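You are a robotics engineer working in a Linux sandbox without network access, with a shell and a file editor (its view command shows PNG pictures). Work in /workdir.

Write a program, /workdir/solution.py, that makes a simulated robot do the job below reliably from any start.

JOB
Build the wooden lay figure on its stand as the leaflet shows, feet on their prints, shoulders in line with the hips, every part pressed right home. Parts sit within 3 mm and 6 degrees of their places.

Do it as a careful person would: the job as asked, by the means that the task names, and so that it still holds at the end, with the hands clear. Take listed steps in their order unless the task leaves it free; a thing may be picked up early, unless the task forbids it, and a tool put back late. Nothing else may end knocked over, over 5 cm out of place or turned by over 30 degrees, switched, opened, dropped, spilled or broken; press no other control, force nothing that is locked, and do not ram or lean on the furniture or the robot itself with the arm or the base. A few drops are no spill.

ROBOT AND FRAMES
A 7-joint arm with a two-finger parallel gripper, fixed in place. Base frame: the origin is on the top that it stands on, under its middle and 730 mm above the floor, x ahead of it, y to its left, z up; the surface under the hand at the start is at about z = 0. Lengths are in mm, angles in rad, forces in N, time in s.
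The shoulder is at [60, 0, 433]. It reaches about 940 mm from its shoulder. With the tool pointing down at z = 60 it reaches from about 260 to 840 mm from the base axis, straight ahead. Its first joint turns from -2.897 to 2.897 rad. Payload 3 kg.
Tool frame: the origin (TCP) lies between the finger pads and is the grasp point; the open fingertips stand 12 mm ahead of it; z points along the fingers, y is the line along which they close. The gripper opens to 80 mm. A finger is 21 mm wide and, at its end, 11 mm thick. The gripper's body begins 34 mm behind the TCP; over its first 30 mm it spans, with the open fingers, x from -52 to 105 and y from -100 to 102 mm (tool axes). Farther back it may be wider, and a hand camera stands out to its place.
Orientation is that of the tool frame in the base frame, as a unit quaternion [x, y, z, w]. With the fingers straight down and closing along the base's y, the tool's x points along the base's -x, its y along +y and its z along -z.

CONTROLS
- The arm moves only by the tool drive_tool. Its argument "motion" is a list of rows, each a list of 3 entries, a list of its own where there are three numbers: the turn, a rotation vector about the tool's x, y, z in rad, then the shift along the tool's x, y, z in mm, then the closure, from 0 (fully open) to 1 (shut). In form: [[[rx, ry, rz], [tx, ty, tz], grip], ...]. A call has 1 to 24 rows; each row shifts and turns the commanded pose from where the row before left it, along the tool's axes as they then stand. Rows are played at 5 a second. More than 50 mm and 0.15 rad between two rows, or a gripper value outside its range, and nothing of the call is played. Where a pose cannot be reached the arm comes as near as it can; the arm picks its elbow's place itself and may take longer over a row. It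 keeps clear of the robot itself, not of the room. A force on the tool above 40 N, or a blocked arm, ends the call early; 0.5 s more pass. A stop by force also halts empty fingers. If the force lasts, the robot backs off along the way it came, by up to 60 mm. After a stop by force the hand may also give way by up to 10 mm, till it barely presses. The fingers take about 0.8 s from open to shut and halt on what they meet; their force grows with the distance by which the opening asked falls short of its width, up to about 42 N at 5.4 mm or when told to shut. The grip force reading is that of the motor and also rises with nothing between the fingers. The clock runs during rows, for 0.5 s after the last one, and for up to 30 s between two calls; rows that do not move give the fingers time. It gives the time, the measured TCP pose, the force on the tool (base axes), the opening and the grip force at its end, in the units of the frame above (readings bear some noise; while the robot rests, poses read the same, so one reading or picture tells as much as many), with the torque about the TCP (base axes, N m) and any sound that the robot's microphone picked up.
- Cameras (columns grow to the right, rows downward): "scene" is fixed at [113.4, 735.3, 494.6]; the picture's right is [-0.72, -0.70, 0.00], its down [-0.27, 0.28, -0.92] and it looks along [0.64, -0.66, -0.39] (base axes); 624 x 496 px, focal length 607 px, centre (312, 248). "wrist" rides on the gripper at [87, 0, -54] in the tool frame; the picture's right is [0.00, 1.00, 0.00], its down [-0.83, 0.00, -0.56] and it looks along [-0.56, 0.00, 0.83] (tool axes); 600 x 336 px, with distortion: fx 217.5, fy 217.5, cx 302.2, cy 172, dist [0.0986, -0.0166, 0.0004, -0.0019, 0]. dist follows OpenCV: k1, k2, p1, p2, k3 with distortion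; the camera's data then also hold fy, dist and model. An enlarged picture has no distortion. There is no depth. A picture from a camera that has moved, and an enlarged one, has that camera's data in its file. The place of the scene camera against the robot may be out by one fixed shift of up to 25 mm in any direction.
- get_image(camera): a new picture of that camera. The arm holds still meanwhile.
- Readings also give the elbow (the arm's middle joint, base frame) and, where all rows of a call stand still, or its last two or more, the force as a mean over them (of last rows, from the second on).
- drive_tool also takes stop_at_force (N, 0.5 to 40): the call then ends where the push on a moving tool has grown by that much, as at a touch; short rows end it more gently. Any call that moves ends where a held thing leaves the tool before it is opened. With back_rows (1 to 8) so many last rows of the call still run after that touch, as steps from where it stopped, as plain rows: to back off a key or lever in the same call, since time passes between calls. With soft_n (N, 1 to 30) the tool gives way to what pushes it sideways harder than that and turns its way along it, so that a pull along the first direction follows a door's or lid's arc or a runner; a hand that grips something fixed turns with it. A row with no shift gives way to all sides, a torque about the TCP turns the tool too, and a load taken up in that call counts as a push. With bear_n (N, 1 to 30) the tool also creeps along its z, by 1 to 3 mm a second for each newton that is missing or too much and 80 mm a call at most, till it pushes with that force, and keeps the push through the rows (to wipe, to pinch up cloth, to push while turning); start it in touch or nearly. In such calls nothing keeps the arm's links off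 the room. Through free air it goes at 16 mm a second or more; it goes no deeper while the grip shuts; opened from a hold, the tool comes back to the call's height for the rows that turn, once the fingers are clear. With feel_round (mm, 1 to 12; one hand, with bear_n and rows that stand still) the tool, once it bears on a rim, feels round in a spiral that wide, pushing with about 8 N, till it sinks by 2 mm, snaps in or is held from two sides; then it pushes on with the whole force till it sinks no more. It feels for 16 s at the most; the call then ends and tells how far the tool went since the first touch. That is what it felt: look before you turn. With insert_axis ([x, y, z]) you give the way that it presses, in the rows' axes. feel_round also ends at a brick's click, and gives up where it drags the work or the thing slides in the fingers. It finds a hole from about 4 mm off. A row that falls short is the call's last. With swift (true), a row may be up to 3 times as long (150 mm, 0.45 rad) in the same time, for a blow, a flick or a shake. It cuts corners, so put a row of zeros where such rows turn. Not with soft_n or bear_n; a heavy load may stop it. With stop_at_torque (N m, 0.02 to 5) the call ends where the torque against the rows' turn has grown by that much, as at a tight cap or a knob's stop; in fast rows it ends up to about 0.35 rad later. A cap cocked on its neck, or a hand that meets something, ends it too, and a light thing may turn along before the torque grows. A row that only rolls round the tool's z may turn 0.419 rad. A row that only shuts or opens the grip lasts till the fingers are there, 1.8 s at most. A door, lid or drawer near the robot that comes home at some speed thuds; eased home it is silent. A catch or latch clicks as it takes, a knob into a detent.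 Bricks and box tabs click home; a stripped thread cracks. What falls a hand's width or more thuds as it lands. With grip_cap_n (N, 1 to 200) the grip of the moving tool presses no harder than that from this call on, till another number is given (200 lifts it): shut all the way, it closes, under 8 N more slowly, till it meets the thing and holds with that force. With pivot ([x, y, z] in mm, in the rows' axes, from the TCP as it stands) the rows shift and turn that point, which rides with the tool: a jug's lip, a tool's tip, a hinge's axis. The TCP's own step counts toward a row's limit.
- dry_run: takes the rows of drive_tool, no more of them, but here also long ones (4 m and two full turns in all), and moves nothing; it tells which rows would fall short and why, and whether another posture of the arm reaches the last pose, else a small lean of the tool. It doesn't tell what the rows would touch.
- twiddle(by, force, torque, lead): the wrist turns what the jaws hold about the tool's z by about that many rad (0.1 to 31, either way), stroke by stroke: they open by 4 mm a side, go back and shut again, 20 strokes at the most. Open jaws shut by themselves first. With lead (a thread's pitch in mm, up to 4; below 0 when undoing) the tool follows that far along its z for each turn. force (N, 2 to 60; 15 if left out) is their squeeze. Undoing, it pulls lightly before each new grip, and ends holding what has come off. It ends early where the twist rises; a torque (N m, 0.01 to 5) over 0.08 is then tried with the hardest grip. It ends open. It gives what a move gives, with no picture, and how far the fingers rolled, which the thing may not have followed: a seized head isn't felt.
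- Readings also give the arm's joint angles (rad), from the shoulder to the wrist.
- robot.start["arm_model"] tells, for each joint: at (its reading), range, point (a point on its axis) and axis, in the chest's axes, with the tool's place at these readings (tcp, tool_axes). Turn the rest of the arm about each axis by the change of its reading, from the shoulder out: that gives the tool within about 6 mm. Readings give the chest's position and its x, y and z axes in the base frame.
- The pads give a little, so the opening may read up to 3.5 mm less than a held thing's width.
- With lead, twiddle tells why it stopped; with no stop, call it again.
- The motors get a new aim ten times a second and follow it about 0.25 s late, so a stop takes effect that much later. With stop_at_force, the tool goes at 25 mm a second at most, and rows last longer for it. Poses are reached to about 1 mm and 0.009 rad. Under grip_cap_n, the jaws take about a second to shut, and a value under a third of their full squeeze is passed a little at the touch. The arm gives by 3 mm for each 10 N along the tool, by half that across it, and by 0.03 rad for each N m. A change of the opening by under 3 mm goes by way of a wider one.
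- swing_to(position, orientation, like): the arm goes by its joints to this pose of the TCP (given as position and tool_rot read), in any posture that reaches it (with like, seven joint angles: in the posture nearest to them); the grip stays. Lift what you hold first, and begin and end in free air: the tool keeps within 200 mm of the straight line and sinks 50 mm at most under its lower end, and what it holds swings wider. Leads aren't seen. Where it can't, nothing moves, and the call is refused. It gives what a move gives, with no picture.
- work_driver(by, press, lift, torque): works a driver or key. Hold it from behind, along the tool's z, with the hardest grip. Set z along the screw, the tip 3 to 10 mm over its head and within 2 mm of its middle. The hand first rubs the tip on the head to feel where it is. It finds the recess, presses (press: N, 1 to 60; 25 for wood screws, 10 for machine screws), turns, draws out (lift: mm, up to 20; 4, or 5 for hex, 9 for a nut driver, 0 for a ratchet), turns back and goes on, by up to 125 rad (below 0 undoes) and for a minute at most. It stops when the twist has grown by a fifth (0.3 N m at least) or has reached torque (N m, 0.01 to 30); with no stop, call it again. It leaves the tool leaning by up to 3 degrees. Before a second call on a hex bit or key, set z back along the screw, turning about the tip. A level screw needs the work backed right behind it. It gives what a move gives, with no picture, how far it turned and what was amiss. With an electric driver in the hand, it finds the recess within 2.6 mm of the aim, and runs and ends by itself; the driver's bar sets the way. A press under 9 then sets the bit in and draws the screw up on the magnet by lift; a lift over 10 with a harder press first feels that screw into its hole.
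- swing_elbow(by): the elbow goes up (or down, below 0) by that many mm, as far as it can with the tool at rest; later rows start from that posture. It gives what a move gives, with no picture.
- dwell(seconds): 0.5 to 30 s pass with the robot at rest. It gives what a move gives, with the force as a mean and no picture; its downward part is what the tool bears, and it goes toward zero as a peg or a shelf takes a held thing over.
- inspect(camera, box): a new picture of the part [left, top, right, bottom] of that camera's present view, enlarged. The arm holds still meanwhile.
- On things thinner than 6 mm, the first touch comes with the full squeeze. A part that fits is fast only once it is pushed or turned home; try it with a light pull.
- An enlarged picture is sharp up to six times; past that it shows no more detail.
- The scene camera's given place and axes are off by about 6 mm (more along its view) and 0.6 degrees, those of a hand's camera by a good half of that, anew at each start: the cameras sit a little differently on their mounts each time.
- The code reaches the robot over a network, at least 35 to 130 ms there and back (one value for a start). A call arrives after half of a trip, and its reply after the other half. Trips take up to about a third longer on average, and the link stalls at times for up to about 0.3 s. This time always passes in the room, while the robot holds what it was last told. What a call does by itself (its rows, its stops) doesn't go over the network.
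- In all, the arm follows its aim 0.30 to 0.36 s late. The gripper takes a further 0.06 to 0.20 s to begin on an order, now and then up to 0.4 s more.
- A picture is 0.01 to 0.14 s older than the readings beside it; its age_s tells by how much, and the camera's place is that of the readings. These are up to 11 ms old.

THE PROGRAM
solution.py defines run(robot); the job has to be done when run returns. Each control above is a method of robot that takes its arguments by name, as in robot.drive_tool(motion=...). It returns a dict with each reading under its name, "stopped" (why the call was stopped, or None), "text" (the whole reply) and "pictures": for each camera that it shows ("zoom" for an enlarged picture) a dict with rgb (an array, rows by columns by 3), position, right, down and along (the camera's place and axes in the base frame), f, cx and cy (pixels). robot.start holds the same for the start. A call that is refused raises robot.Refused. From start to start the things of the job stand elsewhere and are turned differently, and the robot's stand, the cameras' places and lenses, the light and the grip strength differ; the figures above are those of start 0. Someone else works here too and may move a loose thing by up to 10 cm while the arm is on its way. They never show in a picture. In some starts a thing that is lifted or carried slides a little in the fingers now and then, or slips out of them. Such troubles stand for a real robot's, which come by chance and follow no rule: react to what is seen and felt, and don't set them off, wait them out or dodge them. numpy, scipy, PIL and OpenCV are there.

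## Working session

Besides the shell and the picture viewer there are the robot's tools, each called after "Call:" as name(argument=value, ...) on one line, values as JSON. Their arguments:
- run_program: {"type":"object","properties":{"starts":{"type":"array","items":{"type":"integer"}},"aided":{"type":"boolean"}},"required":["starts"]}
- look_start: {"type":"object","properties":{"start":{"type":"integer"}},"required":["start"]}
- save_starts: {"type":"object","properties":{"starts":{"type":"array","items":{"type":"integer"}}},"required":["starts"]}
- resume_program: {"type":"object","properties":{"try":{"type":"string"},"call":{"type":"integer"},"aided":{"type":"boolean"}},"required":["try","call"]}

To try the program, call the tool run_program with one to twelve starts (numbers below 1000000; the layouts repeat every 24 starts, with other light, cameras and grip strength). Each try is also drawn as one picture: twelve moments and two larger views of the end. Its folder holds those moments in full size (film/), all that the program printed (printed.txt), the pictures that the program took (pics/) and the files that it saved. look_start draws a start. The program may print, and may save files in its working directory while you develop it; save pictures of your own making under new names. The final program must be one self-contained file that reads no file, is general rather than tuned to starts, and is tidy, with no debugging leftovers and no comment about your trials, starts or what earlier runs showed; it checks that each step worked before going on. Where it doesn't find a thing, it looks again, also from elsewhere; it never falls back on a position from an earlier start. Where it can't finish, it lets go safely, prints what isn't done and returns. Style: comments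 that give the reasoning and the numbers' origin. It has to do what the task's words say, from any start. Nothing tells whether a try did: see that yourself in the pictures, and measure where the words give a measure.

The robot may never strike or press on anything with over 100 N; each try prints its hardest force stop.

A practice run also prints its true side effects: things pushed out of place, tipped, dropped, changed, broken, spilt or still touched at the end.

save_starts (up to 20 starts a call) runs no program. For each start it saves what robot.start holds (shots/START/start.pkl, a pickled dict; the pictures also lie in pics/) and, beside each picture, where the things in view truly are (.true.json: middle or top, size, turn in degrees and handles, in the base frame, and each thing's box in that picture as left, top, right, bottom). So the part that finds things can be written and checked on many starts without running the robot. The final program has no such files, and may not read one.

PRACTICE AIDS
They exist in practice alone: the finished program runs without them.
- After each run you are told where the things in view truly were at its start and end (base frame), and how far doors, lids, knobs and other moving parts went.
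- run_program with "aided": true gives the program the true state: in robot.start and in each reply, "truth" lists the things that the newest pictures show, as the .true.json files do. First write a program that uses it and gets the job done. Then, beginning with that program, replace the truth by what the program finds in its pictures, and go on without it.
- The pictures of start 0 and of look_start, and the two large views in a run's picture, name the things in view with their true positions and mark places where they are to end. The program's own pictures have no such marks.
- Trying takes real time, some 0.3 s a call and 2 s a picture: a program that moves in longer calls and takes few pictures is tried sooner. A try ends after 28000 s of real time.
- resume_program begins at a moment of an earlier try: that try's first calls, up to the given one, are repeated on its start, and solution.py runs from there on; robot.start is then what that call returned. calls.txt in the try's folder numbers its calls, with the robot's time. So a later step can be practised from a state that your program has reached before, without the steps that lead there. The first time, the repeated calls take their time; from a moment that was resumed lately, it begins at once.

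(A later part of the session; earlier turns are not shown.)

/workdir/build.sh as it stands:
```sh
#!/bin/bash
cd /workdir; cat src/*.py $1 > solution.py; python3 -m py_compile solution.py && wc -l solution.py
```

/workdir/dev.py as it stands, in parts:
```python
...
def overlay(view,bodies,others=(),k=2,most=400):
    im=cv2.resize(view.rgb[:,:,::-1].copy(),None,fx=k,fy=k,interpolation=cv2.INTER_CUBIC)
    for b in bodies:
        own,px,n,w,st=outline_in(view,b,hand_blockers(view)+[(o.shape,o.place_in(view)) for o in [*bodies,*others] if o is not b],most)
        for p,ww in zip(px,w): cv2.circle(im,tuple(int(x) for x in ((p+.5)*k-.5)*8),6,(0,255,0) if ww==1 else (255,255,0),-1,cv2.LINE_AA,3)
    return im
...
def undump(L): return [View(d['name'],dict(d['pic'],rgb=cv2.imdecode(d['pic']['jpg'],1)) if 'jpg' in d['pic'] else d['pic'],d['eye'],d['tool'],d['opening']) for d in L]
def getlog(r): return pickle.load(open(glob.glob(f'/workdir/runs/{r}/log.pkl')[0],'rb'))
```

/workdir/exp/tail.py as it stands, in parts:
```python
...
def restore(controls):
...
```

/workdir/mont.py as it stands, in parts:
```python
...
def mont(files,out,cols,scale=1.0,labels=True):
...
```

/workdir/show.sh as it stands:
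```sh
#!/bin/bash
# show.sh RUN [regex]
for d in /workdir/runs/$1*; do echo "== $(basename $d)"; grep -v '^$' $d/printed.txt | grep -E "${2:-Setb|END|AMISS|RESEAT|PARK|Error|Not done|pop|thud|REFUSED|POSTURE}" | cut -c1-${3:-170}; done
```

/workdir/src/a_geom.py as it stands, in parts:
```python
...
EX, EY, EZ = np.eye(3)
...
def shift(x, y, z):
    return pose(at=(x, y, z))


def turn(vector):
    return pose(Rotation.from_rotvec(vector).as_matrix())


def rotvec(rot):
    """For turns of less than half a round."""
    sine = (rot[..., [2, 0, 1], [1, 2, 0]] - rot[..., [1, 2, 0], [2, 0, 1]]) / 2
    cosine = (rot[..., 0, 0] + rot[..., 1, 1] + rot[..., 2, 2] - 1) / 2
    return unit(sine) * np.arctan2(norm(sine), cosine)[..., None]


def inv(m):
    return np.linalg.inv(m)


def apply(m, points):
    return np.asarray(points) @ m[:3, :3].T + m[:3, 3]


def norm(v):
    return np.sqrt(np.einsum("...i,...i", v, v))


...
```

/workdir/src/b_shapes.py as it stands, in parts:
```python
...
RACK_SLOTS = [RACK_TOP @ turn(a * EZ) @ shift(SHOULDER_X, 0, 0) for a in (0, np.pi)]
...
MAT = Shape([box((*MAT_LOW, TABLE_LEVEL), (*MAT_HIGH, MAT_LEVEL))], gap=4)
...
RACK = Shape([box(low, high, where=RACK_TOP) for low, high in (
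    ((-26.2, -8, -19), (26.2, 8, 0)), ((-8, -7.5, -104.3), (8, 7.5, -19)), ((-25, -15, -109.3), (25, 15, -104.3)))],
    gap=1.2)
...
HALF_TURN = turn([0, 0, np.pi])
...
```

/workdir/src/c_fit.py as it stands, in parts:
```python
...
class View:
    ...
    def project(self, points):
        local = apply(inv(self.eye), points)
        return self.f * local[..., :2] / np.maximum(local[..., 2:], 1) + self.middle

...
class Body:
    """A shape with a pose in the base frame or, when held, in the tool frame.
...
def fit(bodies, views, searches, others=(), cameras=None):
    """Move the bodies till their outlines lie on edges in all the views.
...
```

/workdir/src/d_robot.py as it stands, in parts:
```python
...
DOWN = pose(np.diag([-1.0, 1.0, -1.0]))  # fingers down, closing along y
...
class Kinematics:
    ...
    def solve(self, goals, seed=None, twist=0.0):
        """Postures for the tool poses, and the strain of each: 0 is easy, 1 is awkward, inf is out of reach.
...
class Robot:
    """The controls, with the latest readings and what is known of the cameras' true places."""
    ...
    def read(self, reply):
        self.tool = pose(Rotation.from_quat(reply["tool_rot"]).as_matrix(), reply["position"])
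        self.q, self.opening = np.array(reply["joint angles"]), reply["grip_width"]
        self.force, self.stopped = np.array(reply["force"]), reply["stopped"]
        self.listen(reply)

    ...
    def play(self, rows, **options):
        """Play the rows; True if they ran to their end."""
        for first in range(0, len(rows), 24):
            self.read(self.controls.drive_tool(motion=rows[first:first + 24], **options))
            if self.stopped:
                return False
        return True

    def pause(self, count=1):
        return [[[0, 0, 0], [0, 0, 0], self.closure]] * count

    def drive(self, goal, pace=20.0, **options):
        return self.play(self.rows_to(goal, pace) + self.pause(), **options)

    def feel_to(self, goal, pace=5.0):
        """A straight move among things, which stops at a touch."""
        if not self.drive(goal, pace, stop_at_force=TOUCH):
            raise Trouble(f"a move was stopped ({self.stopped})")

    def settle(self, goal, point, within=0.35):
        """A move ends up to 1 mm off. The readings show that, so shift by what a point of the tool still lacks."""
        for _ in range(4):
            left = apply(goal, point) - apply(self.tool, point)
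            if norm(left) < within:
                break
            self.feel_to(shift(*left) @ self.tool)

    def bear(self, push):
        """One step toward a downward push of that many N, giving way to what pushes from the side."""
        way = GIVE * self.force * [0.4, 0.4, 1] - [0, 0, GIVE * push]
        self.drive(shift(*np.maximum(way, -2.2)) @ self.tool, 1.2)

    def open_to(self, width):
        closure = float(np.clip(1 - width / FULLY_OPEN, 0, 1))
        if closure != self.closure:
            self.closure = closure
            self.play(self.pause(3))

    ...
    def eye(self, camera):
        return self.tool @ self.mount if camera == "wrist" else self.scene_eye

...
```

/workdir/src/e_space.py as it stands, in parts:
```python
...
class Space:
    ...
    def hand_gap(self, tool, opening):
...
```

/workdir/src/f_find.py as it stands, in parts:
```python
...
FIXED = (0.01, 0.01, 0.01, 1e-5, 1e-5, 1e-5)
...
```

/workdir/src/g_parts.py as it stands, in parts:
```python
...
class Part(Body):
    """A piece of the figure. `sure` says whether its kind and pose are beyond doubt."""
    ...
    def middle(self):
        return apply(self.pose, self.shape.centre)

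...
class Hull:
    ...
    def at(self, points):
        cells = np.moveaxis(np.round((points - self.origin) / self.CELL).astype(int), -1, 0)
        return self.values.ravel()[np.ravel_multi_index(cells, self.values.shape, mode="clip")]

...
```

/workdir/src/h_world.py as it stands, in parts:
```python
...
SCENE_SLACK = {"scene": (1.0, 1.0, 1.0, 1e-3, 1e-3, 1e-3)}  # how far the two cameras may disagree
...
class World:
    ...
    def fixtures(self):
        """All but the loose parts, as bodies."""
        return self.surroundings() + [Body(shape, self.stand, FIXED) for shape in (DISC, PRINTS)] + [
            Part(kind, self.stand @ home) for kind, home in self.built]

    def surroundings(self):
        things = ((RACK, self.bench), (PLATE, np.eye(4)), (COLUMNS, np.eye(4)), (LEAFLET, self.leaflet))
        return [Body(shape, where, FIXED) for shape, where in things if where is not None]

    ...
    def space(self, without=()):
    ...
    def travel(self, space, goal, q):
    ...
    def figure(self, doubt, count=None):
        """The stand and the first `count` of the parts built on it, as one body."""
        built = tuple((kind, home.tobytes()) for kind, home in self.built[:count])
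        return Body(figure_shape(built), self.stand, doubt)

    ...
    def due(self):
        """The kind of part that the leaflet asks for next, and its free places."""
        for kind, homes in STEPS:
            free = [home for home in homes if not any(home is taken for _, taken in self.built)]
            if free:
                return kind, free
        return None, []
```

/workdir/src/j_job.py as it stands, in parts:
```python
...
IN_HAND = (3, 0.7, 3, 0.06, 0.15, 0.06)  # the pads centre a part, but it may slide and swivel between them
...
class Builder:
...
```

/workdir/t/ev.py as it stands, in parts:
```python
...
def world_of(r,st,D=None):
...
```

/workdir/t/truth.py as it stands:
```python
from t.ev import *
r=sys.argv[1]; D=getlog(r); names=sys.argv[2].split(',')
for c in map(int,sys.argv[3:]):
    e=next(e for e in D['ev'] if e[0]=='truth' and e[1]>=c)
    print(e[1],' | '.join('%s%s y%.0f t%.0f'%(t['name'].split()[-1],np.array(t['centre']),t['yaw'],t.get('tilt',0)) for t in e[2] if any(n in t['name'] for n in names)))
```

Call:
resume_program(try="032_start13", call=190, aided=true)

```text
start 13: the program ran to its end; ended at 373 s after 21 calls; force stops 0; side effects: none; picture: runs/036_start13/film.png
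truly, at the start (base frame, mm): wooden pelvis middle [428.0, 247.0, 27.0], turned 19.0 degrees; wooden arm middle [252.0, 15.0, 73.0], turned -180.0 degrees; wooden arm middle [328.0, 15.0, 73.0], turned 0.0 degrees; wooden foot middle [739.0, 86.0, 23.0], turned -87.0 degrees; wooden shin middle [759.0, 265.0, 41.0], turned 49.0 degrees; wooden thigh middle [607.0, 95.0, 45.0], turned 104.0 degrees; wooden foot middle [577.0, -25.0, 23.0], turned -21.0 degrees; wooden shin middle [364.0, 215.0, 41.0], turned 159.0 degrees; wooden thigh middle [500.0, -13.0, 45.0], turned 50.0 degrees; waist ball middle [426.0, -20.0, 22.0], turned -40.0 degrees; wooden chest middle [242.0, 269.0, 35.0], turned -153.0 degrees; neck piece middle [265.0, -27.0, 21.0], turned -4.0 degrees; egg-shaped head middle [804.0, 244.0, 17.0], turned 67.0 degrees; figure stand middle [480.0, 100.0, 23.0], turned 180.0 degrees; lay figure work mat middle [480.0, 110.0, 59.0], turned -180.0 degrees; lay figure leaflet middle [428.0, -184.0, 133.0], turned -178.0 degrees
truly, at the end (base frame, mm): wooden pelvis middle [428.0, 247.0, 27.0], turned 19.0 degrees; wooden arm middle [252.0, 15.0, 73.0], turned -180.0 degrees; wooden arm middle [328.0, 15.0, 73.0], turned 0.0 degrees; wooden foot middle [466.0, 110.0, 43.0], turned 180.0 degrees; wooden shin middle [466.0, 100.0, 81.0], turned -130.0 degrees; wooden thigh middle [607.0, 95.0, 45.0], turned 104.0 degrees; wooden foot middle [494.0, 110.0, 43.0], turned -179.0 degrees; wooden shin middle [495.0, 100.0, 81.0], turned -115.0 degrees; wooden thigh middle [500.0, -13.0, 45.0], turned 50.0 degrees; waist ball middle [426.0, -20.0, 22.0], turned -40.0 degrees; wooden chest middle [242.0, 269.0, 35.0], turned -153.0 degrees; egg-shaped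 head middle [804.0, 244.0, 17.0], turned 67.0 degrees; figure stand middle [480.0, 100.0, 23.0], turned -180.0 degrees; lay figure work mat middle [480.0, 110.0, 59.0], turned -180.0 degrees; lay figure leaflet middle [428.0, -184.0, 133.0], turned -178.0 degrees
```

```bash
cd /workdir; for r in 036; do grep -v '^$' runs/$r*/printed.txt | cut -c1-200; done
```

```text
restored 032_start13:190
  TRUE foot[-13.7  10.1  15.3] y0.2 t0.0 | shin[-13.6   0.1  53.3] y50.2 t0.0 | foot[14.3 10.2 15.3] y1.2 t0.0 | shin[15.4  1.2 53.3] y64.2 t0.0
  off push 2 [15.67  0.79 63.95] F [ 1.8  0.8 -0.4] M [ 0.   -0.06  0.  ] 
  off push 1 [15.77  0.89 63.95] F [ 0.4 -0.2  3.2] M [-0.02 -0.02 -0.01] 
  pull [15.77  0.89 63.95] F [ 1.5  1.  -0.3] M [-0.02 -0.02 -0.01] 
  pull [15.67  0.79 63.95] F [ 0.3 -0.5 -2.2] M [ 0.03  0.   -0.01] 
  pull [15.77  0.89 64.05] F [ 0.3 -0.2 -2.4] M [ 0.    0.01 -0.05] 
  pull [15.86  1.19 66.25] F [-0.3 -0.9  0. ] M [-0.04 -0.01  0.01] ['pop']
  TRUE foot[-13.7  10.1  15.3] y0.2 t0.0 | shin[-13.6   0.1  53.3] y50.2 t0.0 | foot[14.3 10.2 17.3] y1.2 t0.0 | shin[14.4  1.2 55.3] y65.2 t0.0
  again push 2 [15.86  1.39 65.05] F [-1.1 -0.2  0.6] M [-0.01  0.03  0.02] 
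  again push 2 [15.86  1.39 65.05] F [-1.2 -0.3  0.1] M [-0.03  0.    0.  ] 
  again push 4 [15.96  1.4  64.55] F [ 0.6 -0.5  1.5] M [-0.02  0.   -0.01] 
  again push 6 [16.16  1.1  63.75] F [-1.1  0.1  2.9] M [ 0.03  0.02 -0.01] 
  again push 8 [16.56  1.1  63.75] F [-0.6  0.3  8.4] M [0.02 0.05 0.  ] 
  again push 12 [16.67  1.   63.65] F [ 0.2  0.2 12.8] M [ 0.04  0.06 -0.02] 
  again push 4 [16.57  0.9  63.75] F [0.1 1.2 6. ] M [ 0.01 -0.01  0.03] 
  TRUE foot[-13.7  10.1  15.3] y0.2 t0.0 | shin[-13.6   0.1  53.3] y50.2 t0.0 | foot[15.3 10.2 15.3] y1.2 t0.0 | shin[15.4  0.2 53.3] y65.2 t1.0
  let go [ 15.87   0.99 132.65] F [ 0.6 -0.8  0.1] M [ 0.01 -0.01 -0.05] 
RESEAT [14.4  0.   0. ]
  done [ 15.87   0.99 132.65] F [ 0.6 -0.8  0.1] M [ 0.01 -0.01 -0.05] 
  TRUE foot[-13.7  10.1  15.3] y0.2 t0.0 | shin[-13.6   0.1  53.3] y50.2 t0.0 | foot[14.3 10.2 15.3] y1.2 t0.0 | shin[15.4  0.2 53.3] y65.2 t0.0
None
RESEAT [-14.4   0.    0. ]
  done [ 15.87   0.99 132.65] F [ 0.6 -0.8  0.1] M [ 0.01 -0.01 -0.05] 
  TRUE foot[-13.7  10.1  15.3] y0.2 t0.0 | shin[-13.6   0.1  53.3] y50.2 t0.0 | foot[14.3 10.2 15.3] y1.2 t0.0 | shin[15.4  0.2 53.3] y65.2 t0.0
None
```

```bash
cd /workdir; cat > exp/t6.py <<'E'
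def run(controls):
    name,b,w,R,L,T=restore(controls)
    def push(tag,levels):
        for n in levels:
            R.bear(n)
            if 'snap' in L('%s push %d'%(tag,n)): return True
    def pull(n=5):
        for i in range(n):
            R.drive(shift(0,0,.8)@R.tool)
            if 'pop' in L('pull'): break
    Builder.trace=lambda b,a:L('   trace %.1f'%a)
    T0=R.tool.copy()
    T('foot','shin'); push('off',(2,1)); pull(7); T('foot','shin'); push('again',(2,2,4,6,8,12,4)); T('foot','shin')
    w.built.append(('shin',w.due()[1][0])); w.held=None; R.open_to(34); R.feel_to(shift(0,0,90)@R.tool,8); L('let go')
    R.open_to(0)
    for x in (14.4,-14.4):
        rot=turn(-np.radians(40)*EX)@turn(np.pi/2*EZ)@DOWN
        rot=max((rot,rot@HALF_TURN),key=lambda r:r[2,0])
        low=min((np.array([s*7,0,12.3]) for s in (1,-1)),key=lambda p:apply(rot,p)[2])
        goal=w.stand@shift(x,19,8.3)@rot@shift(*-low)
        out=shift(0,0,25)@goal@shift(0,0,-70); q,s=R.kinematics.solve(out); print(s,w.space().hand_gap(shift(0,0,12)@goal,0))
        w.travel(w.space(),out,q[0]); R.feel_to(shift(0,0,10)@goal,8); R.settle(shift(0,0,10)@goal,low); R.drive(shift(0,0,-2)@goal,1.5,stop_at_force=2); L('touch')
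        push('toe',(3,6,10,14,18)); T('foot','shin'); R.drive(shift(0,0,15)@R.tool,5); R.drive(out,10); L('off')
    R.open_to(34)
    for dx in (0,-28.8):
        t=shift(*w.stand[:3,0]*dx)@T0; out=shift(0,0,90)@t; w.travel(w.space(),out,R.kinematics.solve(out)[0][0]); R.feel_to(t,8); R.settle(t,np.zeros(3)); R.open_to(0); L('gripped'); pull(8); T('foot','shin'); push('again',(2,2,2,4,6,8,12,4)); R.open_to(34); R.feel_to(shift(0,0,90)@R.tool,8)
    print('\n'*2500)
E
cat exp/blob.py exp/t6.py > exp/tail.py; ./build.sh exp/tail.py
```

```text
2175 solution.py
```

Call:
resume_program(try="032_start13", call=190, aided=true)

```text
start 13: the program ran to its end; ended at 468 s after 84 calls; force stops 0; side effects: none; picture: runs/037_start13/film.png
truly, at the start (base frame, mm): wooden pelvis middle [428.0, 247.0, 27.0], turned 19.0 degrees; wooden arm middle [252.0, 15.0, 73.0], turned -180.0 degrees; wooden arm middle [328.0, 15.0, 73.0], turned 0.0 degrees; wooden foot middle [739.0, 86.0, 23.0], turned -87.0 degrees; wooden shin middle [759.0, 265.0, 41.0], turned 49.0 degrees; wooden thigh middle [607.0, 95.0, 45.0], turned 104.0 degrees; wooden foot middle [577.0, -25.0, 23.0], turned -21.0 degrees; wooden shin middle [364.0, 215.0, 41.0], turned 159.0 degrees; wooden thigh middle [500.0, -13.0, 45.0], turned 50.0 degrees; waist ball middle [426.0, -20.0, 22.0], turned -40.0 degrees; wooden chest middle [242.0, 269.0, 35.0], turned -153.0 degrees; neck piece middle [265.0, -27.0, 21.0], turned -4.0 degrees; egg-shaped head middle [804.0, 244.0, 17.0], turned 67.0 degrees; figure stand middle [480.0, 100.0, 23.0], turned 180.0 degrees; lay figure work mat middle [480.0, 110.0, 59.0], turned -180.0 degrees; lay figure leaflet middle [428.0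, -184.0, 133.0], turned -178.0 degrees
truly, at the end (base frame, mm): wooden pelvis middle [428.0, 247.0, 27.0], turned 19.0 degrees; wooden arm middle [252.0, 15.0, 73.0], turned -180.0 degrees; wooden arm middle [328.0, 15.0, 73.0], turned 0.0 degrees; wooden foot middle [464.0, 110.0, 43.0], turned -170.0 degrees; wooden shin middle [466.0, 101.0, 81.0], turned -119.0 degrees; wooden thigh middle [607.0, 95.0, 45.0], turned 104.0 degrees; wooden foot middle [494.0, 110.0, 43.0], turned -177.0 degrees; wooden shin middle [495.0, 100.0, 82.0], turned -113.0 degrees; wooden thigh middle [500.0, -13.0, 45.0], turned 50.0 degrees; waist ball middle [426.0, -20.0, 22.0], turned -40.0 degrees; wooden chest middle [242.0, 269.0, 35.0], turned -153.0 degrees; egg-shaped head middle [804.0, 244.0, 17.0], turned 67.0 degrees; figure stand middle [480.0, 100.0, 23.0], turned -180.0 degrees; lay figure work mat middle [480.0, 110.0, 59.0], turned -180.0 degrees; lay figure leaflet middle [428.0, -184.0, 133.0], turned -178.0 degrees
```

```bash
cd /workdir; for r in 037; do grep -v '^$' runs/$r*/printed.txt | cut -c1-200 | tail -n +15; done
```

```text
  again push 12 [16.66  1.1  63.65] F [-0.8  0.7  9.7] M [0.   0.04 0.  ] 
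  again push 4 [16.67  1.   63.65] F [-0.8 -0.1  7.9] M [0.03 0.04 0.03] 
  TRUE foot[-13.7  10.1  15.3] y0.2 t0.0 | shin[-13.6   0.1  53.3] y50.2 t0.0 | foot[15.3 10.2 15.3] y1.2 t0.0 | shin[15.4  1.2 53.3] y65.2 t0.0
  let go [ 16.16   1.8  151.65] F [ 0.6 -0.8  0.1] M [ 0.01 -0.01 -0.05] 
[0.04] 1.6915969848632812
  touch [14.07 22.89 22.95] F [-0.6  0.9  0.6] M [ 0.   -0.02 -0.04] ['snap']
  toe push 3 [14.07 22.79 23.15] F [-0.4  0.7  0.1] M [-0.04  0.   -0.02] 
  toe push 6 [14.47 23.09 22.15] F [-1.   1.4  5.9] M [0.   0.03 0.  ] 
  toe push 10 [14.77 23.39 21.85] F [-1.6 -0.1  9.2] M [0.01 0.04 0.01] 
  toe push 14 [14.77 23.39 21.75] F [-0.5 -0.5 12.4] M [-0.02  0.    0.  ] 
  toe push 18 [14.87 23.69 21.65] F [-2.2 -1.6 17.9] M [-0.01  0.01  0.01] 
  TRUE foot[-13.7  10.1  15.3] y0.2 t0.0 | shin[-13.6   0.1  53.3] y50.2 t0.0 | foot[14.3 10.2 15.3] y3.2 t1.0 | shin[15.4  1.2 53.3] y67.2 t1.0
  off [ 14.49  66.59 100.55] F [ 0.2  0.5 -1.1] M [-0.02 -0.03 -0.01] 
[0.04] 1.6915969848632812
  touch [-15.43  22.46  22.45] F [-0.1  0.7  0.1] M [0.01 0.03 0.02] ['snap']
  toe push 3 [-15.23  22.66  22.15] F [-0.5 -1.1  2.5] M [-0.02 -0.03 -0.03] 
  toe push 6 [-15.23  22.76  22.05] F [0.2 0.9 3.8] M [-0.04  0.02  0.  ] 
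  toe push 10 [-15.03  23.36  21.95] F [-1.7 -0.2  9.2] M [-0.03  0.01  0.02] 
  toe push 14 [-14.93  23.37  21.65] F [-2.6 -0.1 16.3] M [-0.03  0.01  0.  ] 
  toe push 18 [-15.13  23.56  21.65] F [ 2.1 -1.9 15.2] M [-0.01  0.02  0.  ] 
  TRUE foot[-15.7  10.1  15.3] y11.2 t1.0 | shin[-13.6   1.1  53.3] y61.2 t1.0 | foot[14.3 10.2 15.3] y3.2 t0.0 | shin[15.4  1.2 53.3] y67.2 t0.0
  off [-14.61  66.57 100.65] F [-0.6 -0.4 -0.2] M [-0.02  0.    0.  ] 
  gripped [16.07  1.   63.25] F [ 0.5 -0.2  0.1] M [ 0.02 -0.02  0.  ] 
  pull [16.27  1.   65.55] F [-0.2 -0.8 -0.2] M [-0.01  0.04 -0.02] ['pop, pop']
  TRUE foot[-15.7  10.1  15.3] y11.2 t0.0 | shin[-13.6   0.1  53.3] y61.2 t0.0 | foot[14.3 10.2 15.3] y3.2 t0.0 | shin[15.4  0.2 55.3] y67.2 t0.0
  again push 2 [16.27  1.   64.15] F [-0.2  0.7  1.2] M [-0.02  0.    0.02] ['snap']
  gripped [-13.33   0.67  64.15] F [ 0.4 -0.2  0.7] M [ 0.05 -0.03  0.02] 
  pull [-13.33   0.67  64.15] F [-1.   0.2 -0.2] M [ 0.01  0.   -0.03] 
  pull [-13.33   0.67  64.15] F [ 0.1  0.1 -2.3] M [ 0.   -0.03  0.  ] 
  pull [-13.23   0.67  66.25] F [-0.3  0.1  0. ] M [ 0.    0.03 -0.01] ['pop']
  TRUE foot[-15.7  10.1  17.3] y10.2 t0.0 | shin[-13.6   0.1  55.3] y61.2 t0.0 | foot[14.3 10.2 15.3] y3.2 t0.0 | shin[15.4  0.2 54.3] y67.2 t0.0
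  again push 2 [-13.54   1.27  66.15] F [ 1.2 -1.7 -0.3] M [-0.11 -0.03  0.  ] 
  again push 2 [-12.84   1.17  65.35] F [-0.9 -0.4  0.5] M [-0.1   0.02  0.01] 
  again push 2 [-12.74   1.07  64.95] F [-0.1 -0.9  2.9] M [-0.05  0.04 -0.01] 
  again push 4 [-13.04   1.27  64.35] F [ 1.2 -0.4  0.1] M [ 0.02  0.01 -0.02] 
  again push 6 [-12.74   1.37  64.25] F [-0.4 -0.3  5.8] M [-0.01  0.05 -0.01] 
  again push 8 [-12.04   1.38  63.95] F [-1.  -0.2  7.6] M [-0.01  0.07 -0.01] 
  again push 12 [-11.94   1.38  63.95] F [-0.6 -0.8 10.4] M [0.02 0.04 0.01] 
  again push 4 [-12.74   1.37  64.15] F [ 0.5 -1.6  4.7] M [-0.07 -0.05  0.01] 
```

```bash
cd /workdir; ./show.sh 032 'POSTURE|REFUSED|Setb|RESEAT' 200; cat > t/q1.py <<'E'
from t.ev import *
w,V=at('032_start6',457,'refit'); print(fmt(w.robot.tool),fmt(w.bench@RACK_SLOTS[0]),fmt(w.bench@RACK_SLOTS[1])); print([(p.kind,fmt(p.pose)) for p in w.loose if p.kind=='arm'])
p=min((p for p in w.loose if p.kind=='arm'),key=lambda p:norm(p.middle()-w.robot.tool[:3,3]))
s=Part('arm',p.pose,(3,3,.5,.03,.03,.1)); o=w.fixtures()+[x for x in w.loose if x is not p]; fit([s],V[-1:],(3,1.5,.8),o); print(fmt(s.pose),s.support,s.spread)
ims=[overlay(V[-1],[p],o,k=1.2),overlay(V[-1],[s],o,k=1.2)]
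w,V=at('032_start6',461,'trouble'); print(fmt(w.robot.tool), w.robot.tool[:3,:3])
w,V=at('032_start17',69,'trouble'); ims+=[overlay(v,[w.figure(FIXED),w.held],k=720/v.size[0]) for v in V[-2:]]
mont(ims,'v/a.jpg',2,1)
E
./py t/q1.py;  ./py t/truth.py 032_start6 arm,mat 457
```

```text
== 032_start1
== 032_start10
Setback: the figure isn't where it was.
Setback: the fingers closed to 41.4 mm on a pelvis of 52.2 mm.
Setback: the fingers closed to 38.4 mm on a pelvis of 52.2 mm.
Setback: the waist can't be made out in the fingers.
Setback: the stand isn't to be seen.
Setback: the stand isn't to be seen.
== 032_start11
== 032_start12
== 032_start13
Setback: the waist isn't as it was seen.
#471 t822 RESEAT thigh
Setback: the arm didn't stay in its place.
#713 t1327 RESEAT foot
#713 t1327 RESEAT foot
Setback: no foot is to be seen.
Setback: no foot is to be seen.
Setback: no foot is to be seen.
#967 t1962   POSTURE [ 1.28  0.42 -0.71  2.62 -1.37  0.04  2.03] [ 0.19  0.07 -0.16  0.05  0.27 -0.1  -0.2 ]
Setback: no foot is to be seen.
== 032_start14
== 032_start15
#416 t813   POSTURE [ 0.66  0.3  -0.09  2.39 -0.14 -0.19 -1.92] [-0.05 -0.    0.11 -0.    0.34  0.   -0.31]
#872 t1661   REFUSED [ 0.95 -0.24  0.01  2.55 -0.06  0.67  0.77] [331.71 379.37 373.55]
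== 032_start16
== 032_start17
Setback: the figure isn't where it was.
#72 t175   POSTURE [ 0.99  0.41  0.03  2.46  1.14 -0.47 -3.6 ] [ 0.42  0.01 -0.46  0.07 -0.28  0.13  0.34]
#529 t982   POSTURE [ 1.35 -0.07 -0.22  2.41 -0.01 -0.51 -1.17] [-1.38 -0.07  1.26 -0.02 -0.32 -0.02  0.39]
#700 t1256 RESEAT head
#731 t1300 RESEAT head
== 032_start6
Setback: a move was stopped (stopped in row 3: the force on the tool changed by as much as was asked; the commanded pose now lies on the row's line, as far along as the tool got).
Setback: a carry was stopped (stopped in row 12: the held thing left the tool; the commanded pose is now the measured one).
Setback: there is no place to look from.
Setback: there is no place to look from.
#615 t1261   POSTURE [-1.42 -0.68  0.28  2.99  0.54  1.44 -2.12] [ 0.6   0.27 -0.14 -0.27 -0.27 -0.08  0.64]
Setback: a swing was stopped (the arm was blocked; the commanded pose is now the measured one).
Setback: there is no place to look from.Traceback (most recent call last):
  File "/workdir/t/q1.py", line 2, in <module>
    w,V=at('032_start6',457,'refit'); print(fmt(w.robot.tool),fmt(w.bench@RACK_SLOTS[0]),fmt(w.bench@RACK_SLOTS[1])); print([(p.kind,fmt(p.pose)) for p in w.loose if p.kind=='arm'])
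        ~~^^^^^^^^^^^^^^^^^^^^^^^^^^
  File "/workdir/t/ev.py", line 15, in at
    D=getlog(r); e=next(e for e in D['ev'] if e[0]!='truth' and e[1]>=call and (tag is None or e[0]==tag)); return world_of(r,e[2],D),undump(e[3])
  File "/workdir/dev.py", line 80, in getlog
    def getlog(r): return pickle.load(open(glob.glob(f'/workdir/runs/{r}/log.pkl')[0],'rb'))
                                           ~~~~~~~~~~~~~~~~~~~~~~~~~~~~~~~~~~~~~~~^^^
IndexError: list index out of range
Traceback (most recent call last):
  File "/workdir/t/truth.py", line 2, in <module>
    r=sys.argv[1]; D=getlog(r); names=sys.argv[2].split(',')
                     ~~~~~~^^^
  File "/workdir/dev.py", line 80, in getlog
    def getlog(r): return pickle.load(open(glob.glob(f'/workdir/runs/{r}/log.pkl')[0],'rb'))
                                           ~~~~~~~~~~~~~~~~~~~~~~~~~~~~~~~~~~~~~~~^^^
IndexError: list index out of range
```

View /workdir/v/a.jpg

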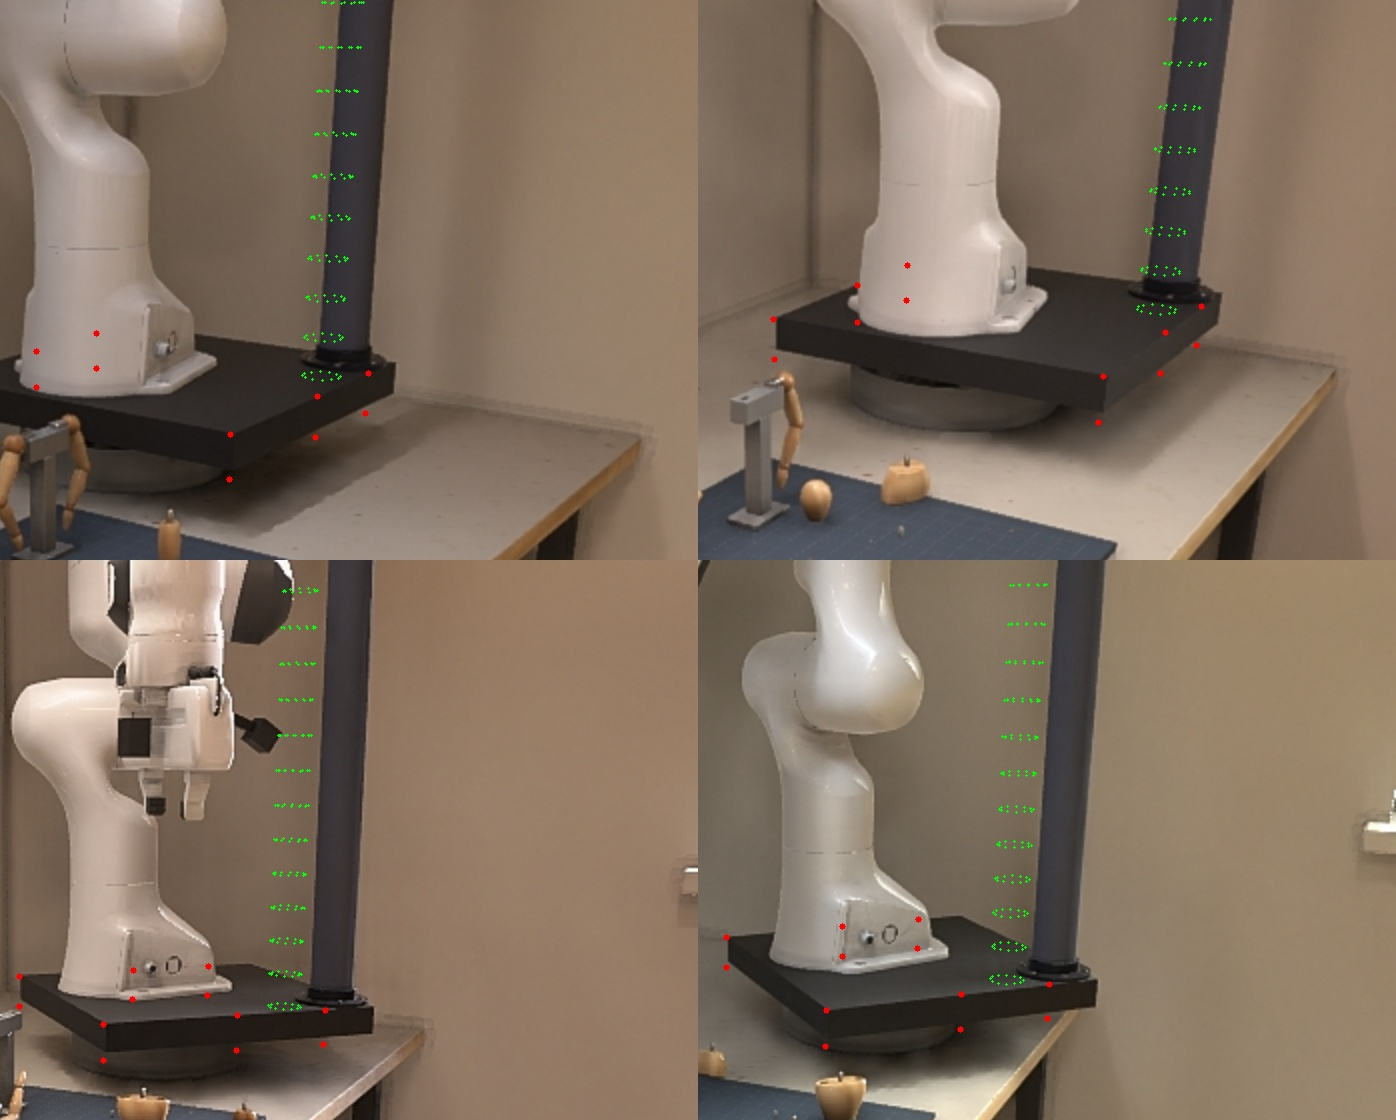

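```bash
cd /workdir; cat > t/q1.py <<'E'
from t.ev import *
w,V=at('032_start17',69,'trouble'); ims=[overlay(v,[w.figure(FIXED),w.held],k=720/v.size[0]) for v in V[-2:]]
f=w.figure((2,2,.5,.002,.002,.01)); p=Part('foot',w.held.pose,IN_HAND,np.array([-6,0,5.])); fit([p,f],V[-2:],(4,2,1.2,.7),w.surroundings()+w.loose,SCENE_SLACK); print(f.support,f.seen,p.support,fmt(inv(w.stand)@f.pose),w.robot.q)
ims+=[overlay(v,[f,p],k=720/v.size[0]) for v in V[-2:]]
mont(ims,'v/a.jpg',2,1)
E
./py t/q1.py; grep -v '^$' runs/032_start17/printed.txt | head -5 | cut -c1-300
```

```text
0.3124623743974016 149.29999999999998 0.40187561594816557 [-0.26  0.36 -0.38][-0.18  0.01  0.01] [ 1.    0.89 -0.13  2.25  0.55 -0.56 -3.01]
#18 t28 bench [481.16 339.39  28.45][45.  0.  0.]
#26 t42 leaflet True
#47 t72 survey 40s 13 of 13 strays 0 arm[434 172] chest[578 417] pelvis[248 162] thigh[683 522] thigh[508 219] arm_[401 245] shin[629 285] head[602 478] shin[345 294] foot[611 631] waist_[434  49] foot[349 387] neck[448 427]
#49 t72 scene True [-26.1  -4.9   2.2]
#49 t72 choose cpu 17
```

View /workdir/v/a.jpg

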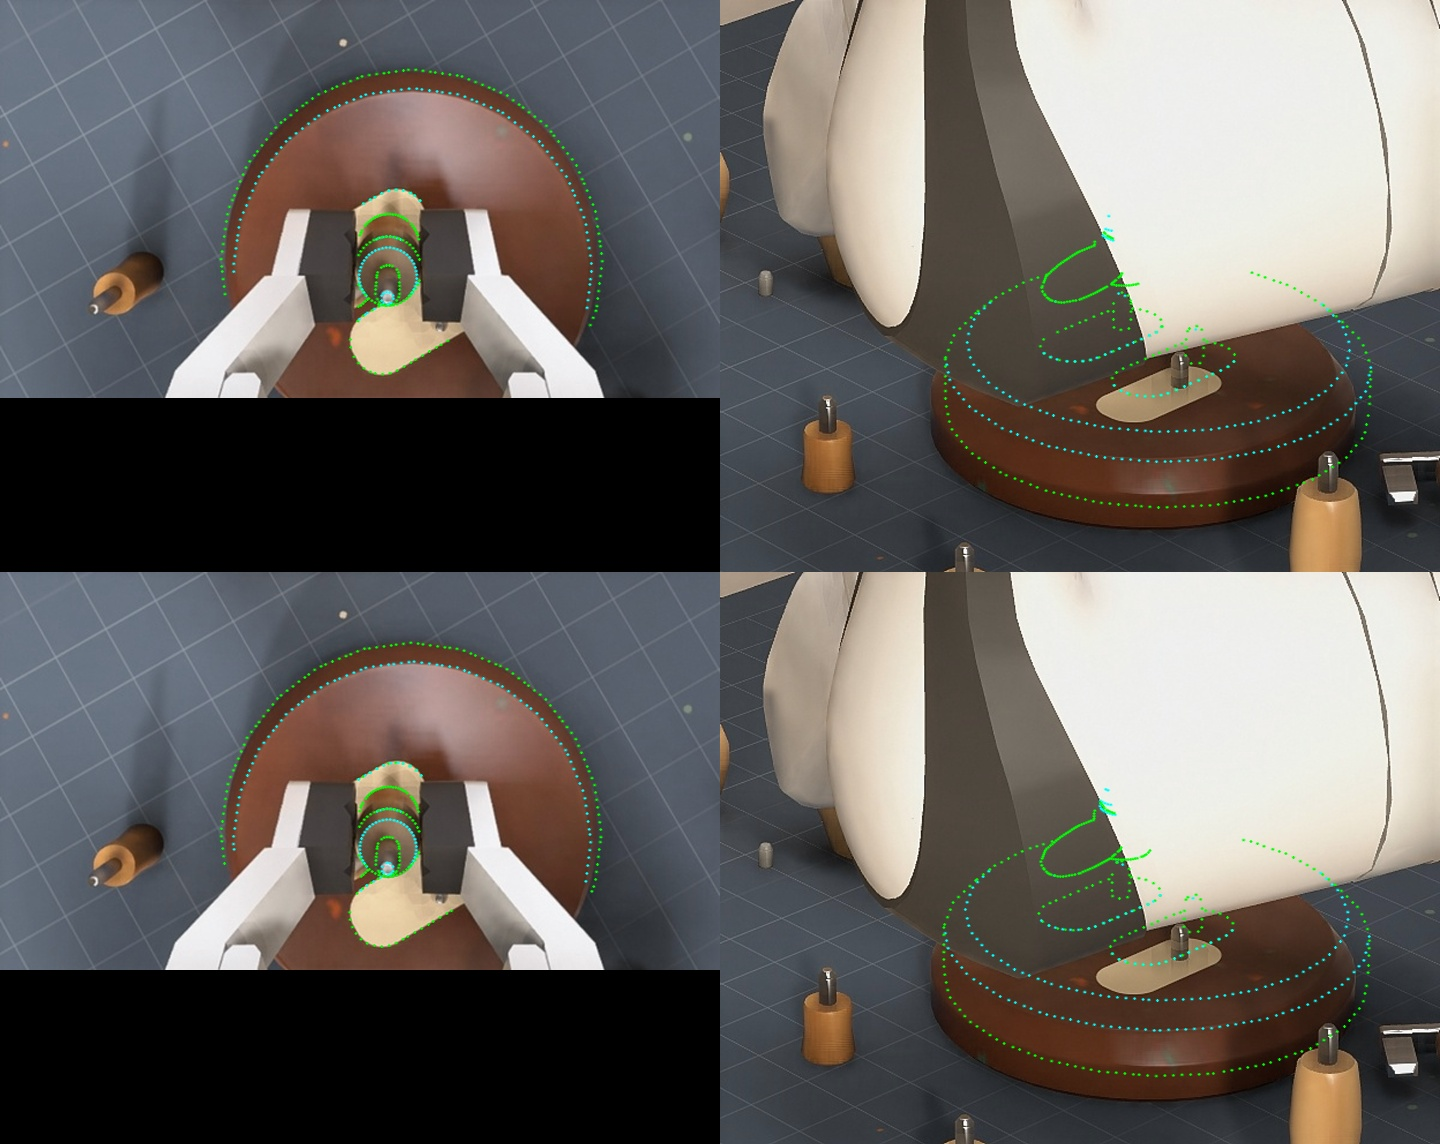

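```bash
cd /workdir; cat > t/q2.py <<'E'
from t.ev import *
# scene alignment error: fit the figure alone in each scene view taken at 'measure'/'judge' events
for r in sys.argv[1:]:
    D=getlog(r); out=[]; sup=[]
    for e in D['ev']:
        if e[0]=='judge':
            w=world_of(r,e[2],D); V=[v for v in undump(e[3]) if v.name=='scene']
            if not V or not w.built: continue
            v=V[-1]; v.eye=w.robot.scene_eye.copy(); f=w.figure(FIXED); e0=v.eye.copy(); c=v.project(w.stand[:3,3])
            fit([f],[v],(9,6,3,1.5),w.surroundings()+w.loose,{'scene':(8,8,.1,1e-5,1e-5,1e-5)}); out.append((inv(e0)@v.eye)[:2,3]); sup.append(f.support)
    print(r,np.round(np.median(out,0),1),np.round(np.std(out,0),1),np.round(np.median(sup),2),flush=True)
w,V=at('032_start17',49,'scene'); 
for v in V: v.eye=w.robot.scene_eye
mont([overlay(v,[w.figure(FIXED),Body(MAT,w.bench),Body(RACK,w.bench)]+w.loose,k=1.3) for v in V[-2:]],'v/a.jpg',2,1)
E
./py t/q2.py 032_start17 032_start1 032_start10 032_start11 032_start12 032_start13 032_start14 032_start15 032_start16
```

```text
032_start17 [0.5 0.2] [0.4 0.3] 0.61
032_start1 [-0.1  0.5] [0.3 0.3] 0.62
032_start10 [0.2 0.2] [0.2 0.2] 0.6
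032_start11 [-0.2  0.4] [0.3 0.2] 0.66
032_start12 [-0.2  0.4] [0.3 0.3] 0.64
032_start13 [0.1 1. ] [3.  1.1] 0.6
032_start14 [-0.1  0.5] [0.3 0.3] 0.66
032_start15 [-0.4  0.1] [0.4 0.4] 0.64
032_start16 [-0.   0.5] [0.4 0.3] 0.66
```

View /workdir/v/a.jpg

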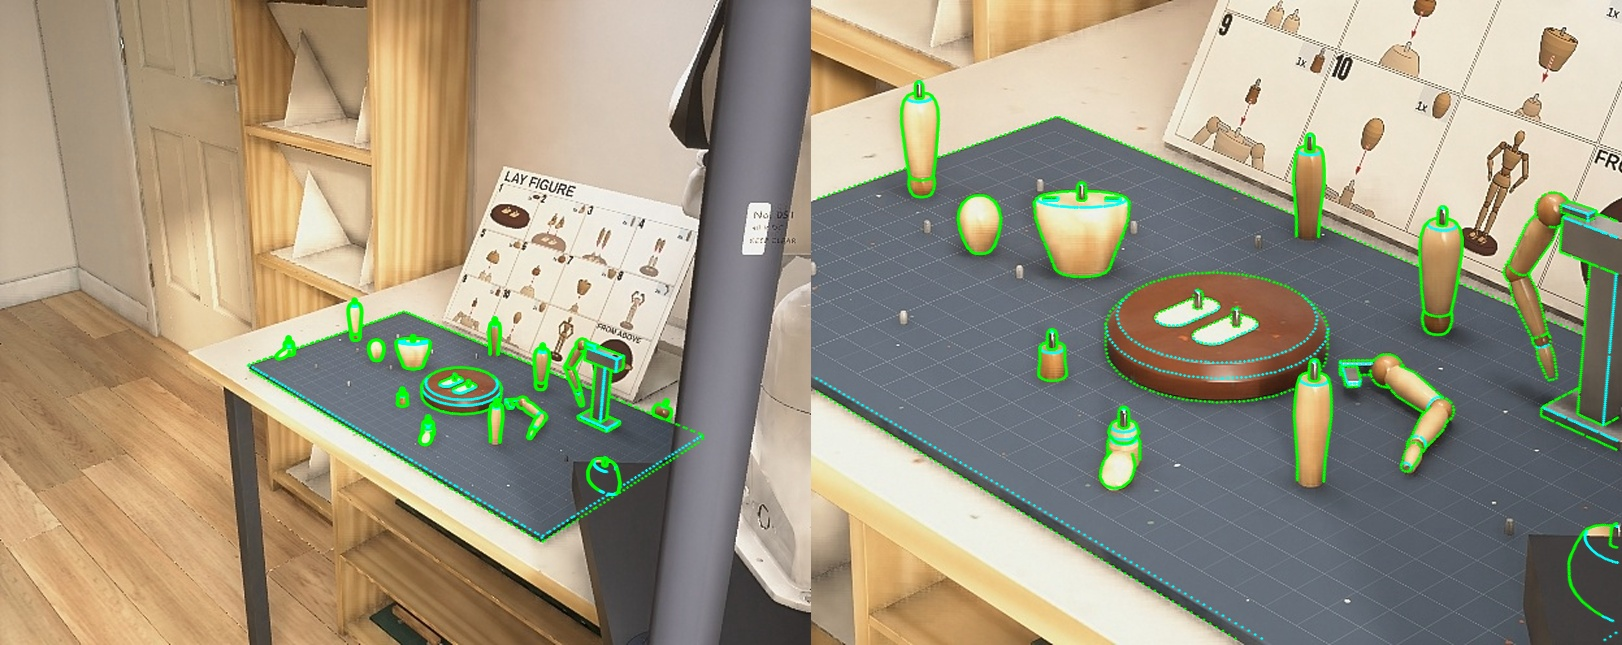

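```bash
cd /workdir; cat t/sim2.py; ./py - <<'E'
from t.ev import *
D=getlog('032_start17'); print(np.array(D['start']['arm_model']['range']).T)
E
./show.sh 03 'POSTURE' 200 | grep -v == ; ./show.sh 028 POSTURE; grep -v '^$' runs/031_start6/printed.txt | head -30 | cut -c1-200
```

```text
from t.sim import *
def play(w,verbose=True):
    b=Builder.__new__(Builder); b.world=w; b.robot=w.robot; b.looked_ahead=False; b.parked=Counter(); o=[]
    for n in range(22):
        kind,homes=w.due()
        if not kind: break
        if not any(p.kind==kind for p in w.loose): o.append(kind+' missing'); w.built.append((kind,homes[0])); continue
        t=time.time()
        try: m=b.clear_ahead() or b.choose()
        except Trouble as e:
            p=next(p for p in w.loose if p.kind==kind); o.append('**FAIL %s@%s (%.0fs)'%(kind,np.round(p.middle()[:2]).astype(int),time.time()-t)); w.loose.remove(p); w.built.append((kind,homes[0])); continue
        h=min(homes,key=lambda h:norm((w.stand@h-m.leave.place)[:3,3])); home=m.part.kind==kind and norm((w.stand@h-m.leave.place)[:3,3])<1
        if m.cost>3 or not home: o.append('%s%s@%s %s (%.0fs)'%('' if home else 'PARK ',m.part.kind,np.round(m.part.middle()[:2]).astype(int),desc(m),time.time()-t))
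        w.loose.remove(m.part)
        if home: w.built.append((kind,h))
        else:
            pl=m.leave.place; b.parked[m.part.kind]+=1
            if m.part.kind=='arm' and abs(pl[2,1])<.9:
                c=apply(pl,SHAPES['arm'].centre); ax=unit((pl[:3,:3]@(ELBOW-SHOULDER))*[1,1,0]); R=swing(pl[:3,1],np.sign(pl[2,1])*EZ)@pose(pl[:3,:3])
                pl=shift(c[0],c[1],16)@R@shift(*-SHAPES['arm'].centre); o[-1]+=' tumble'
            if m.part.kind=='foot' and .8<pl[2,2]<.99: pl=shift(*pl[:2,3],8)@turn(heading(pl)*EZ); o[-1]+=' topple'
            w.loose.append(Part(m.part.kind,pl))
    return o
def real(L):
    from t.ev import at
    for f in sorted(glob.glob('runs/03[0-9]_start*/log.pkl')+glob.glob('runs/028_start*/log.pkl')):
        r=f.split('/')[1]
        if int(r.split('start')[1])%24==L and not r.startswith('031'): return at(r,1,'scene')[0]
    return offline(L)
if __name__=='__main__':
  for L in map(int,sys.argv[1:]):
    t0=time.time(); o=play(real(L)); print(L,'%.0fs'%(time.time()-t0),' | '.join(o),flush=True)
[[-2.86 -1.73 -2.86  0.1  -2.86 -0.58 -3.65]
 [ 2.86  1.73  2.86  3.04  2.86  3.12  2.08]]
#967 t1962   POSTURE [ 1.28  0.42 -0.71  2.62 -1.37  0.04  2.03] [ 0.19  0.07 -0.16  0.05  0.27 -0.1  -0.2 ]
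#416 t813   POSTURE [ 0.66  0.3  -0.09  2.39 -0.14 -0.19 -1.92] [-0.05 -0.    0.11 -0.    0.34  0.   -0.31]
#72 t175   POSTURE [ 0.99  0.41  0.03  2.46  1.14 -0.47 -3.6 ] [ 0.42  0.01 -0.46  0.07 -0.28  0.13  0.34]
#529 t982   POSTURE [ 1.35 -0.07 -0.22  2.41 -0.01 -0.51 -1.17] [-1.38 -0.07  1.26 -0.02 -0.32 -0.02  0.39]
#615 t1261   POSTURE [-1.42 -0.68  0.28  2.99  0.54  1.44 -2.12] [ 0.6   0.27 -0.14 -0.27 -0.27 -0.08  0.64]
== 028_start0
== 028_start19
== 028_start3
== 028_start9
the arm refused a swing (it found no way there; nothing moved)
the arm refused a swing (it found no way there; nothing moved)
the arm refused a swing (it found no way there; nothing moved)
the arm refused a swing (it found no way there; nothing moved)
the arm refused a swing (it found no way there; nothing moved)
the arm refused a swing (it found no way there; nothing moved)
the arm refused a swing (it found no way there; nothing moved)
the arm refused a swing (it found no way there; nothing moved)
a swing was stopped (stopped in row 5: the arm was blocked (arm near the robot's body); the commanded pose is now the measured one)
the arm refused a swing (it found no way there; nothing moved)
a swing was stopped (stopped in row 1: the arm was blocked (arm near the robot's body); the commanded pose is now the measured one)
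a swing was stopped (the arm was blocked (arm near the robot's body); the commanded pose is now the measured one)
a swing was stopped (the arm was blocked (arm near the robot's body); the commanded pose is now the measured one)
the arm refused a swing (it found no way there; nothing moved)
the arm refused a swing (it found no way there; nothing moved)
a swing was stopped (stopped in row 3: the arm was blocked (arm near the robot's body); the commanded pose is now the measured one)
the arm refused a swing (it found no way there; nothing moved)
the arm refused a swing (it found no way there; nothing moved)
the arm refused a swing (it found no way there; nothing moved)
the arm refused a swing (it found no way there; nothing moved)
the arm refused a swing (it found no way there; nothing moved)
the arm refused a swing (it found no way there; nothing moved)
525 
```

```bash
cd /workdir; cat > exp/t7.py <<'E'

np.set_printoptions(suppress=True, precision=2, linewidth=170)
def run(c):
    r=Robot.__new__(Robot); r.controls=c; r.latched=0; r.closure=1.0
    rep=c.dwell(seconds=.5); r.read(rep); T0=r.tool.copy(); print(T0,rep['moment'])
    def show(tag):
        rep=c.get_image(camera='wrist'); T=rep['truth']
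        print(tag,(r.tool-T0)[:3,3],np.degrees(rotvec(r.tool@inv(T0))),r.force,r.opening,' '.join('%s%s y%.0f t%.0f'%(u['name'].split()[-1],u['centre'],u['yaw'],u['tilt']) for u in T if any(k in u['name'] for k in('arm','mat'))),r.stopped or '')
    show('start'); c.inspect(camera='wrist',box=[200,150,400,262]); c.get_image(camera='scene')
    r.play(r.pause(4),soft_n=1); show('relax')
    for i in range(3):
        r.drive(shift(0,0,7)@r.tool,2,stop_at_force=8,soft_n=1); show('lift')
    print('\n'*2500)
E
./build.sh exp/t7.py
```

```text
2129 solution.py
```

Call:
resume_program(try="032_start6", call=460, aided=true)

```text
start 6: the program ran to its end; ended at 825 s after 12 calls; force stops 0; side effects: fig arm0 is still touched; picture: runs/038_start6/film.png
truly, at the start (base frame, mm): wooden pelvis middle [541.0, 353.0, 27.0], turned -60.0 degrees; wooden arm middle [252.0, 115.0, 73.0], turned -180.0 degrees; wooden arm middle [328.0, 115.0, 73.0], turned 0.0 degrees; wooden foot middle [773.0, 81.0, 23.0], turned -54.0 degrees; wooden shin middle [815.0, 333.0, 33.0], turned 118.0 degrees; wooden thigh middle [765.0, 256.0, 45.0], turned -13.0 degrees; wooden foot middle [304.0, 220.0, 23.0], turned -97.0 degrees; wooden shin middle [528.0, 90.0, 41.0], turned -100.0 degrees; wooden thigh middle [744.0, 182.0, 45.0], turned -110.0 degrees; waist ball middle [386.0, 232.0, 22.0], turned -105.0 degrees; wooden chest middle [609.0, 400.0, 27.0], turned -2.0 degrees; neck piece middle [244.0, 54.0, 21.0], turned -152.0 degrees; egg-shaped head middle [461.0, 65.0, 25.0], turned 100.0 degrees; figure stand middle [480.0, 200.0, 23.0], turned 180.0 degrees; lay figure work mat middle [480.0, 210.0, 59.0], turned -180.0 degrees
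truly, at the end (base frame, mm): wooden pelvis middle [480.0, 200.0, 187.0], turned 179.0 degrees; wooden arm middle [248.0, 114.0, 77.0], turned -180.0 degrees; wooden arm middle [328.0, 115.0, 73.0], turned 0.0 degrees; wooden foot middle [494.0, 209.0, 43.0], turned -180.0 degrees; wooden shin middle [465.0, 200.0, 81.0], turned -63.0 degrees; wooden thigh middle [494.0, 200.0, 141.0], turned -151.0 degrees; wooden foot middle [465.0, 210.0, 43.0], turned -180.0 degrees; wooden shin middle [494.0, 200.0, 81.0], turned -87.0 degrees; wooden thigh middle [465.0, 200.0, 141.0], turned 73.0 degrees; waist ball middle [480.0, 200.0, 210.0], turned 37.0 degrees; wooden chest middle [480.0, 200.0, 241.0], turned 180.0 degrees; neck piece middle [244.0, 54.0, 21.0], turned -152.0 degrees; egg-shaped head middle [461.0, 65.0, 25.0], turned 100.0 degrees; figure stand middle [480.0, 200.0, 23.0], turned 180.0 degrees; lay figure work mat middle [480.0, 210.0, 59.0], turned -180.0 degrees; lay figure leaflet middle [541.0, -93.0, 133.0], turned -174.0 degrees
```

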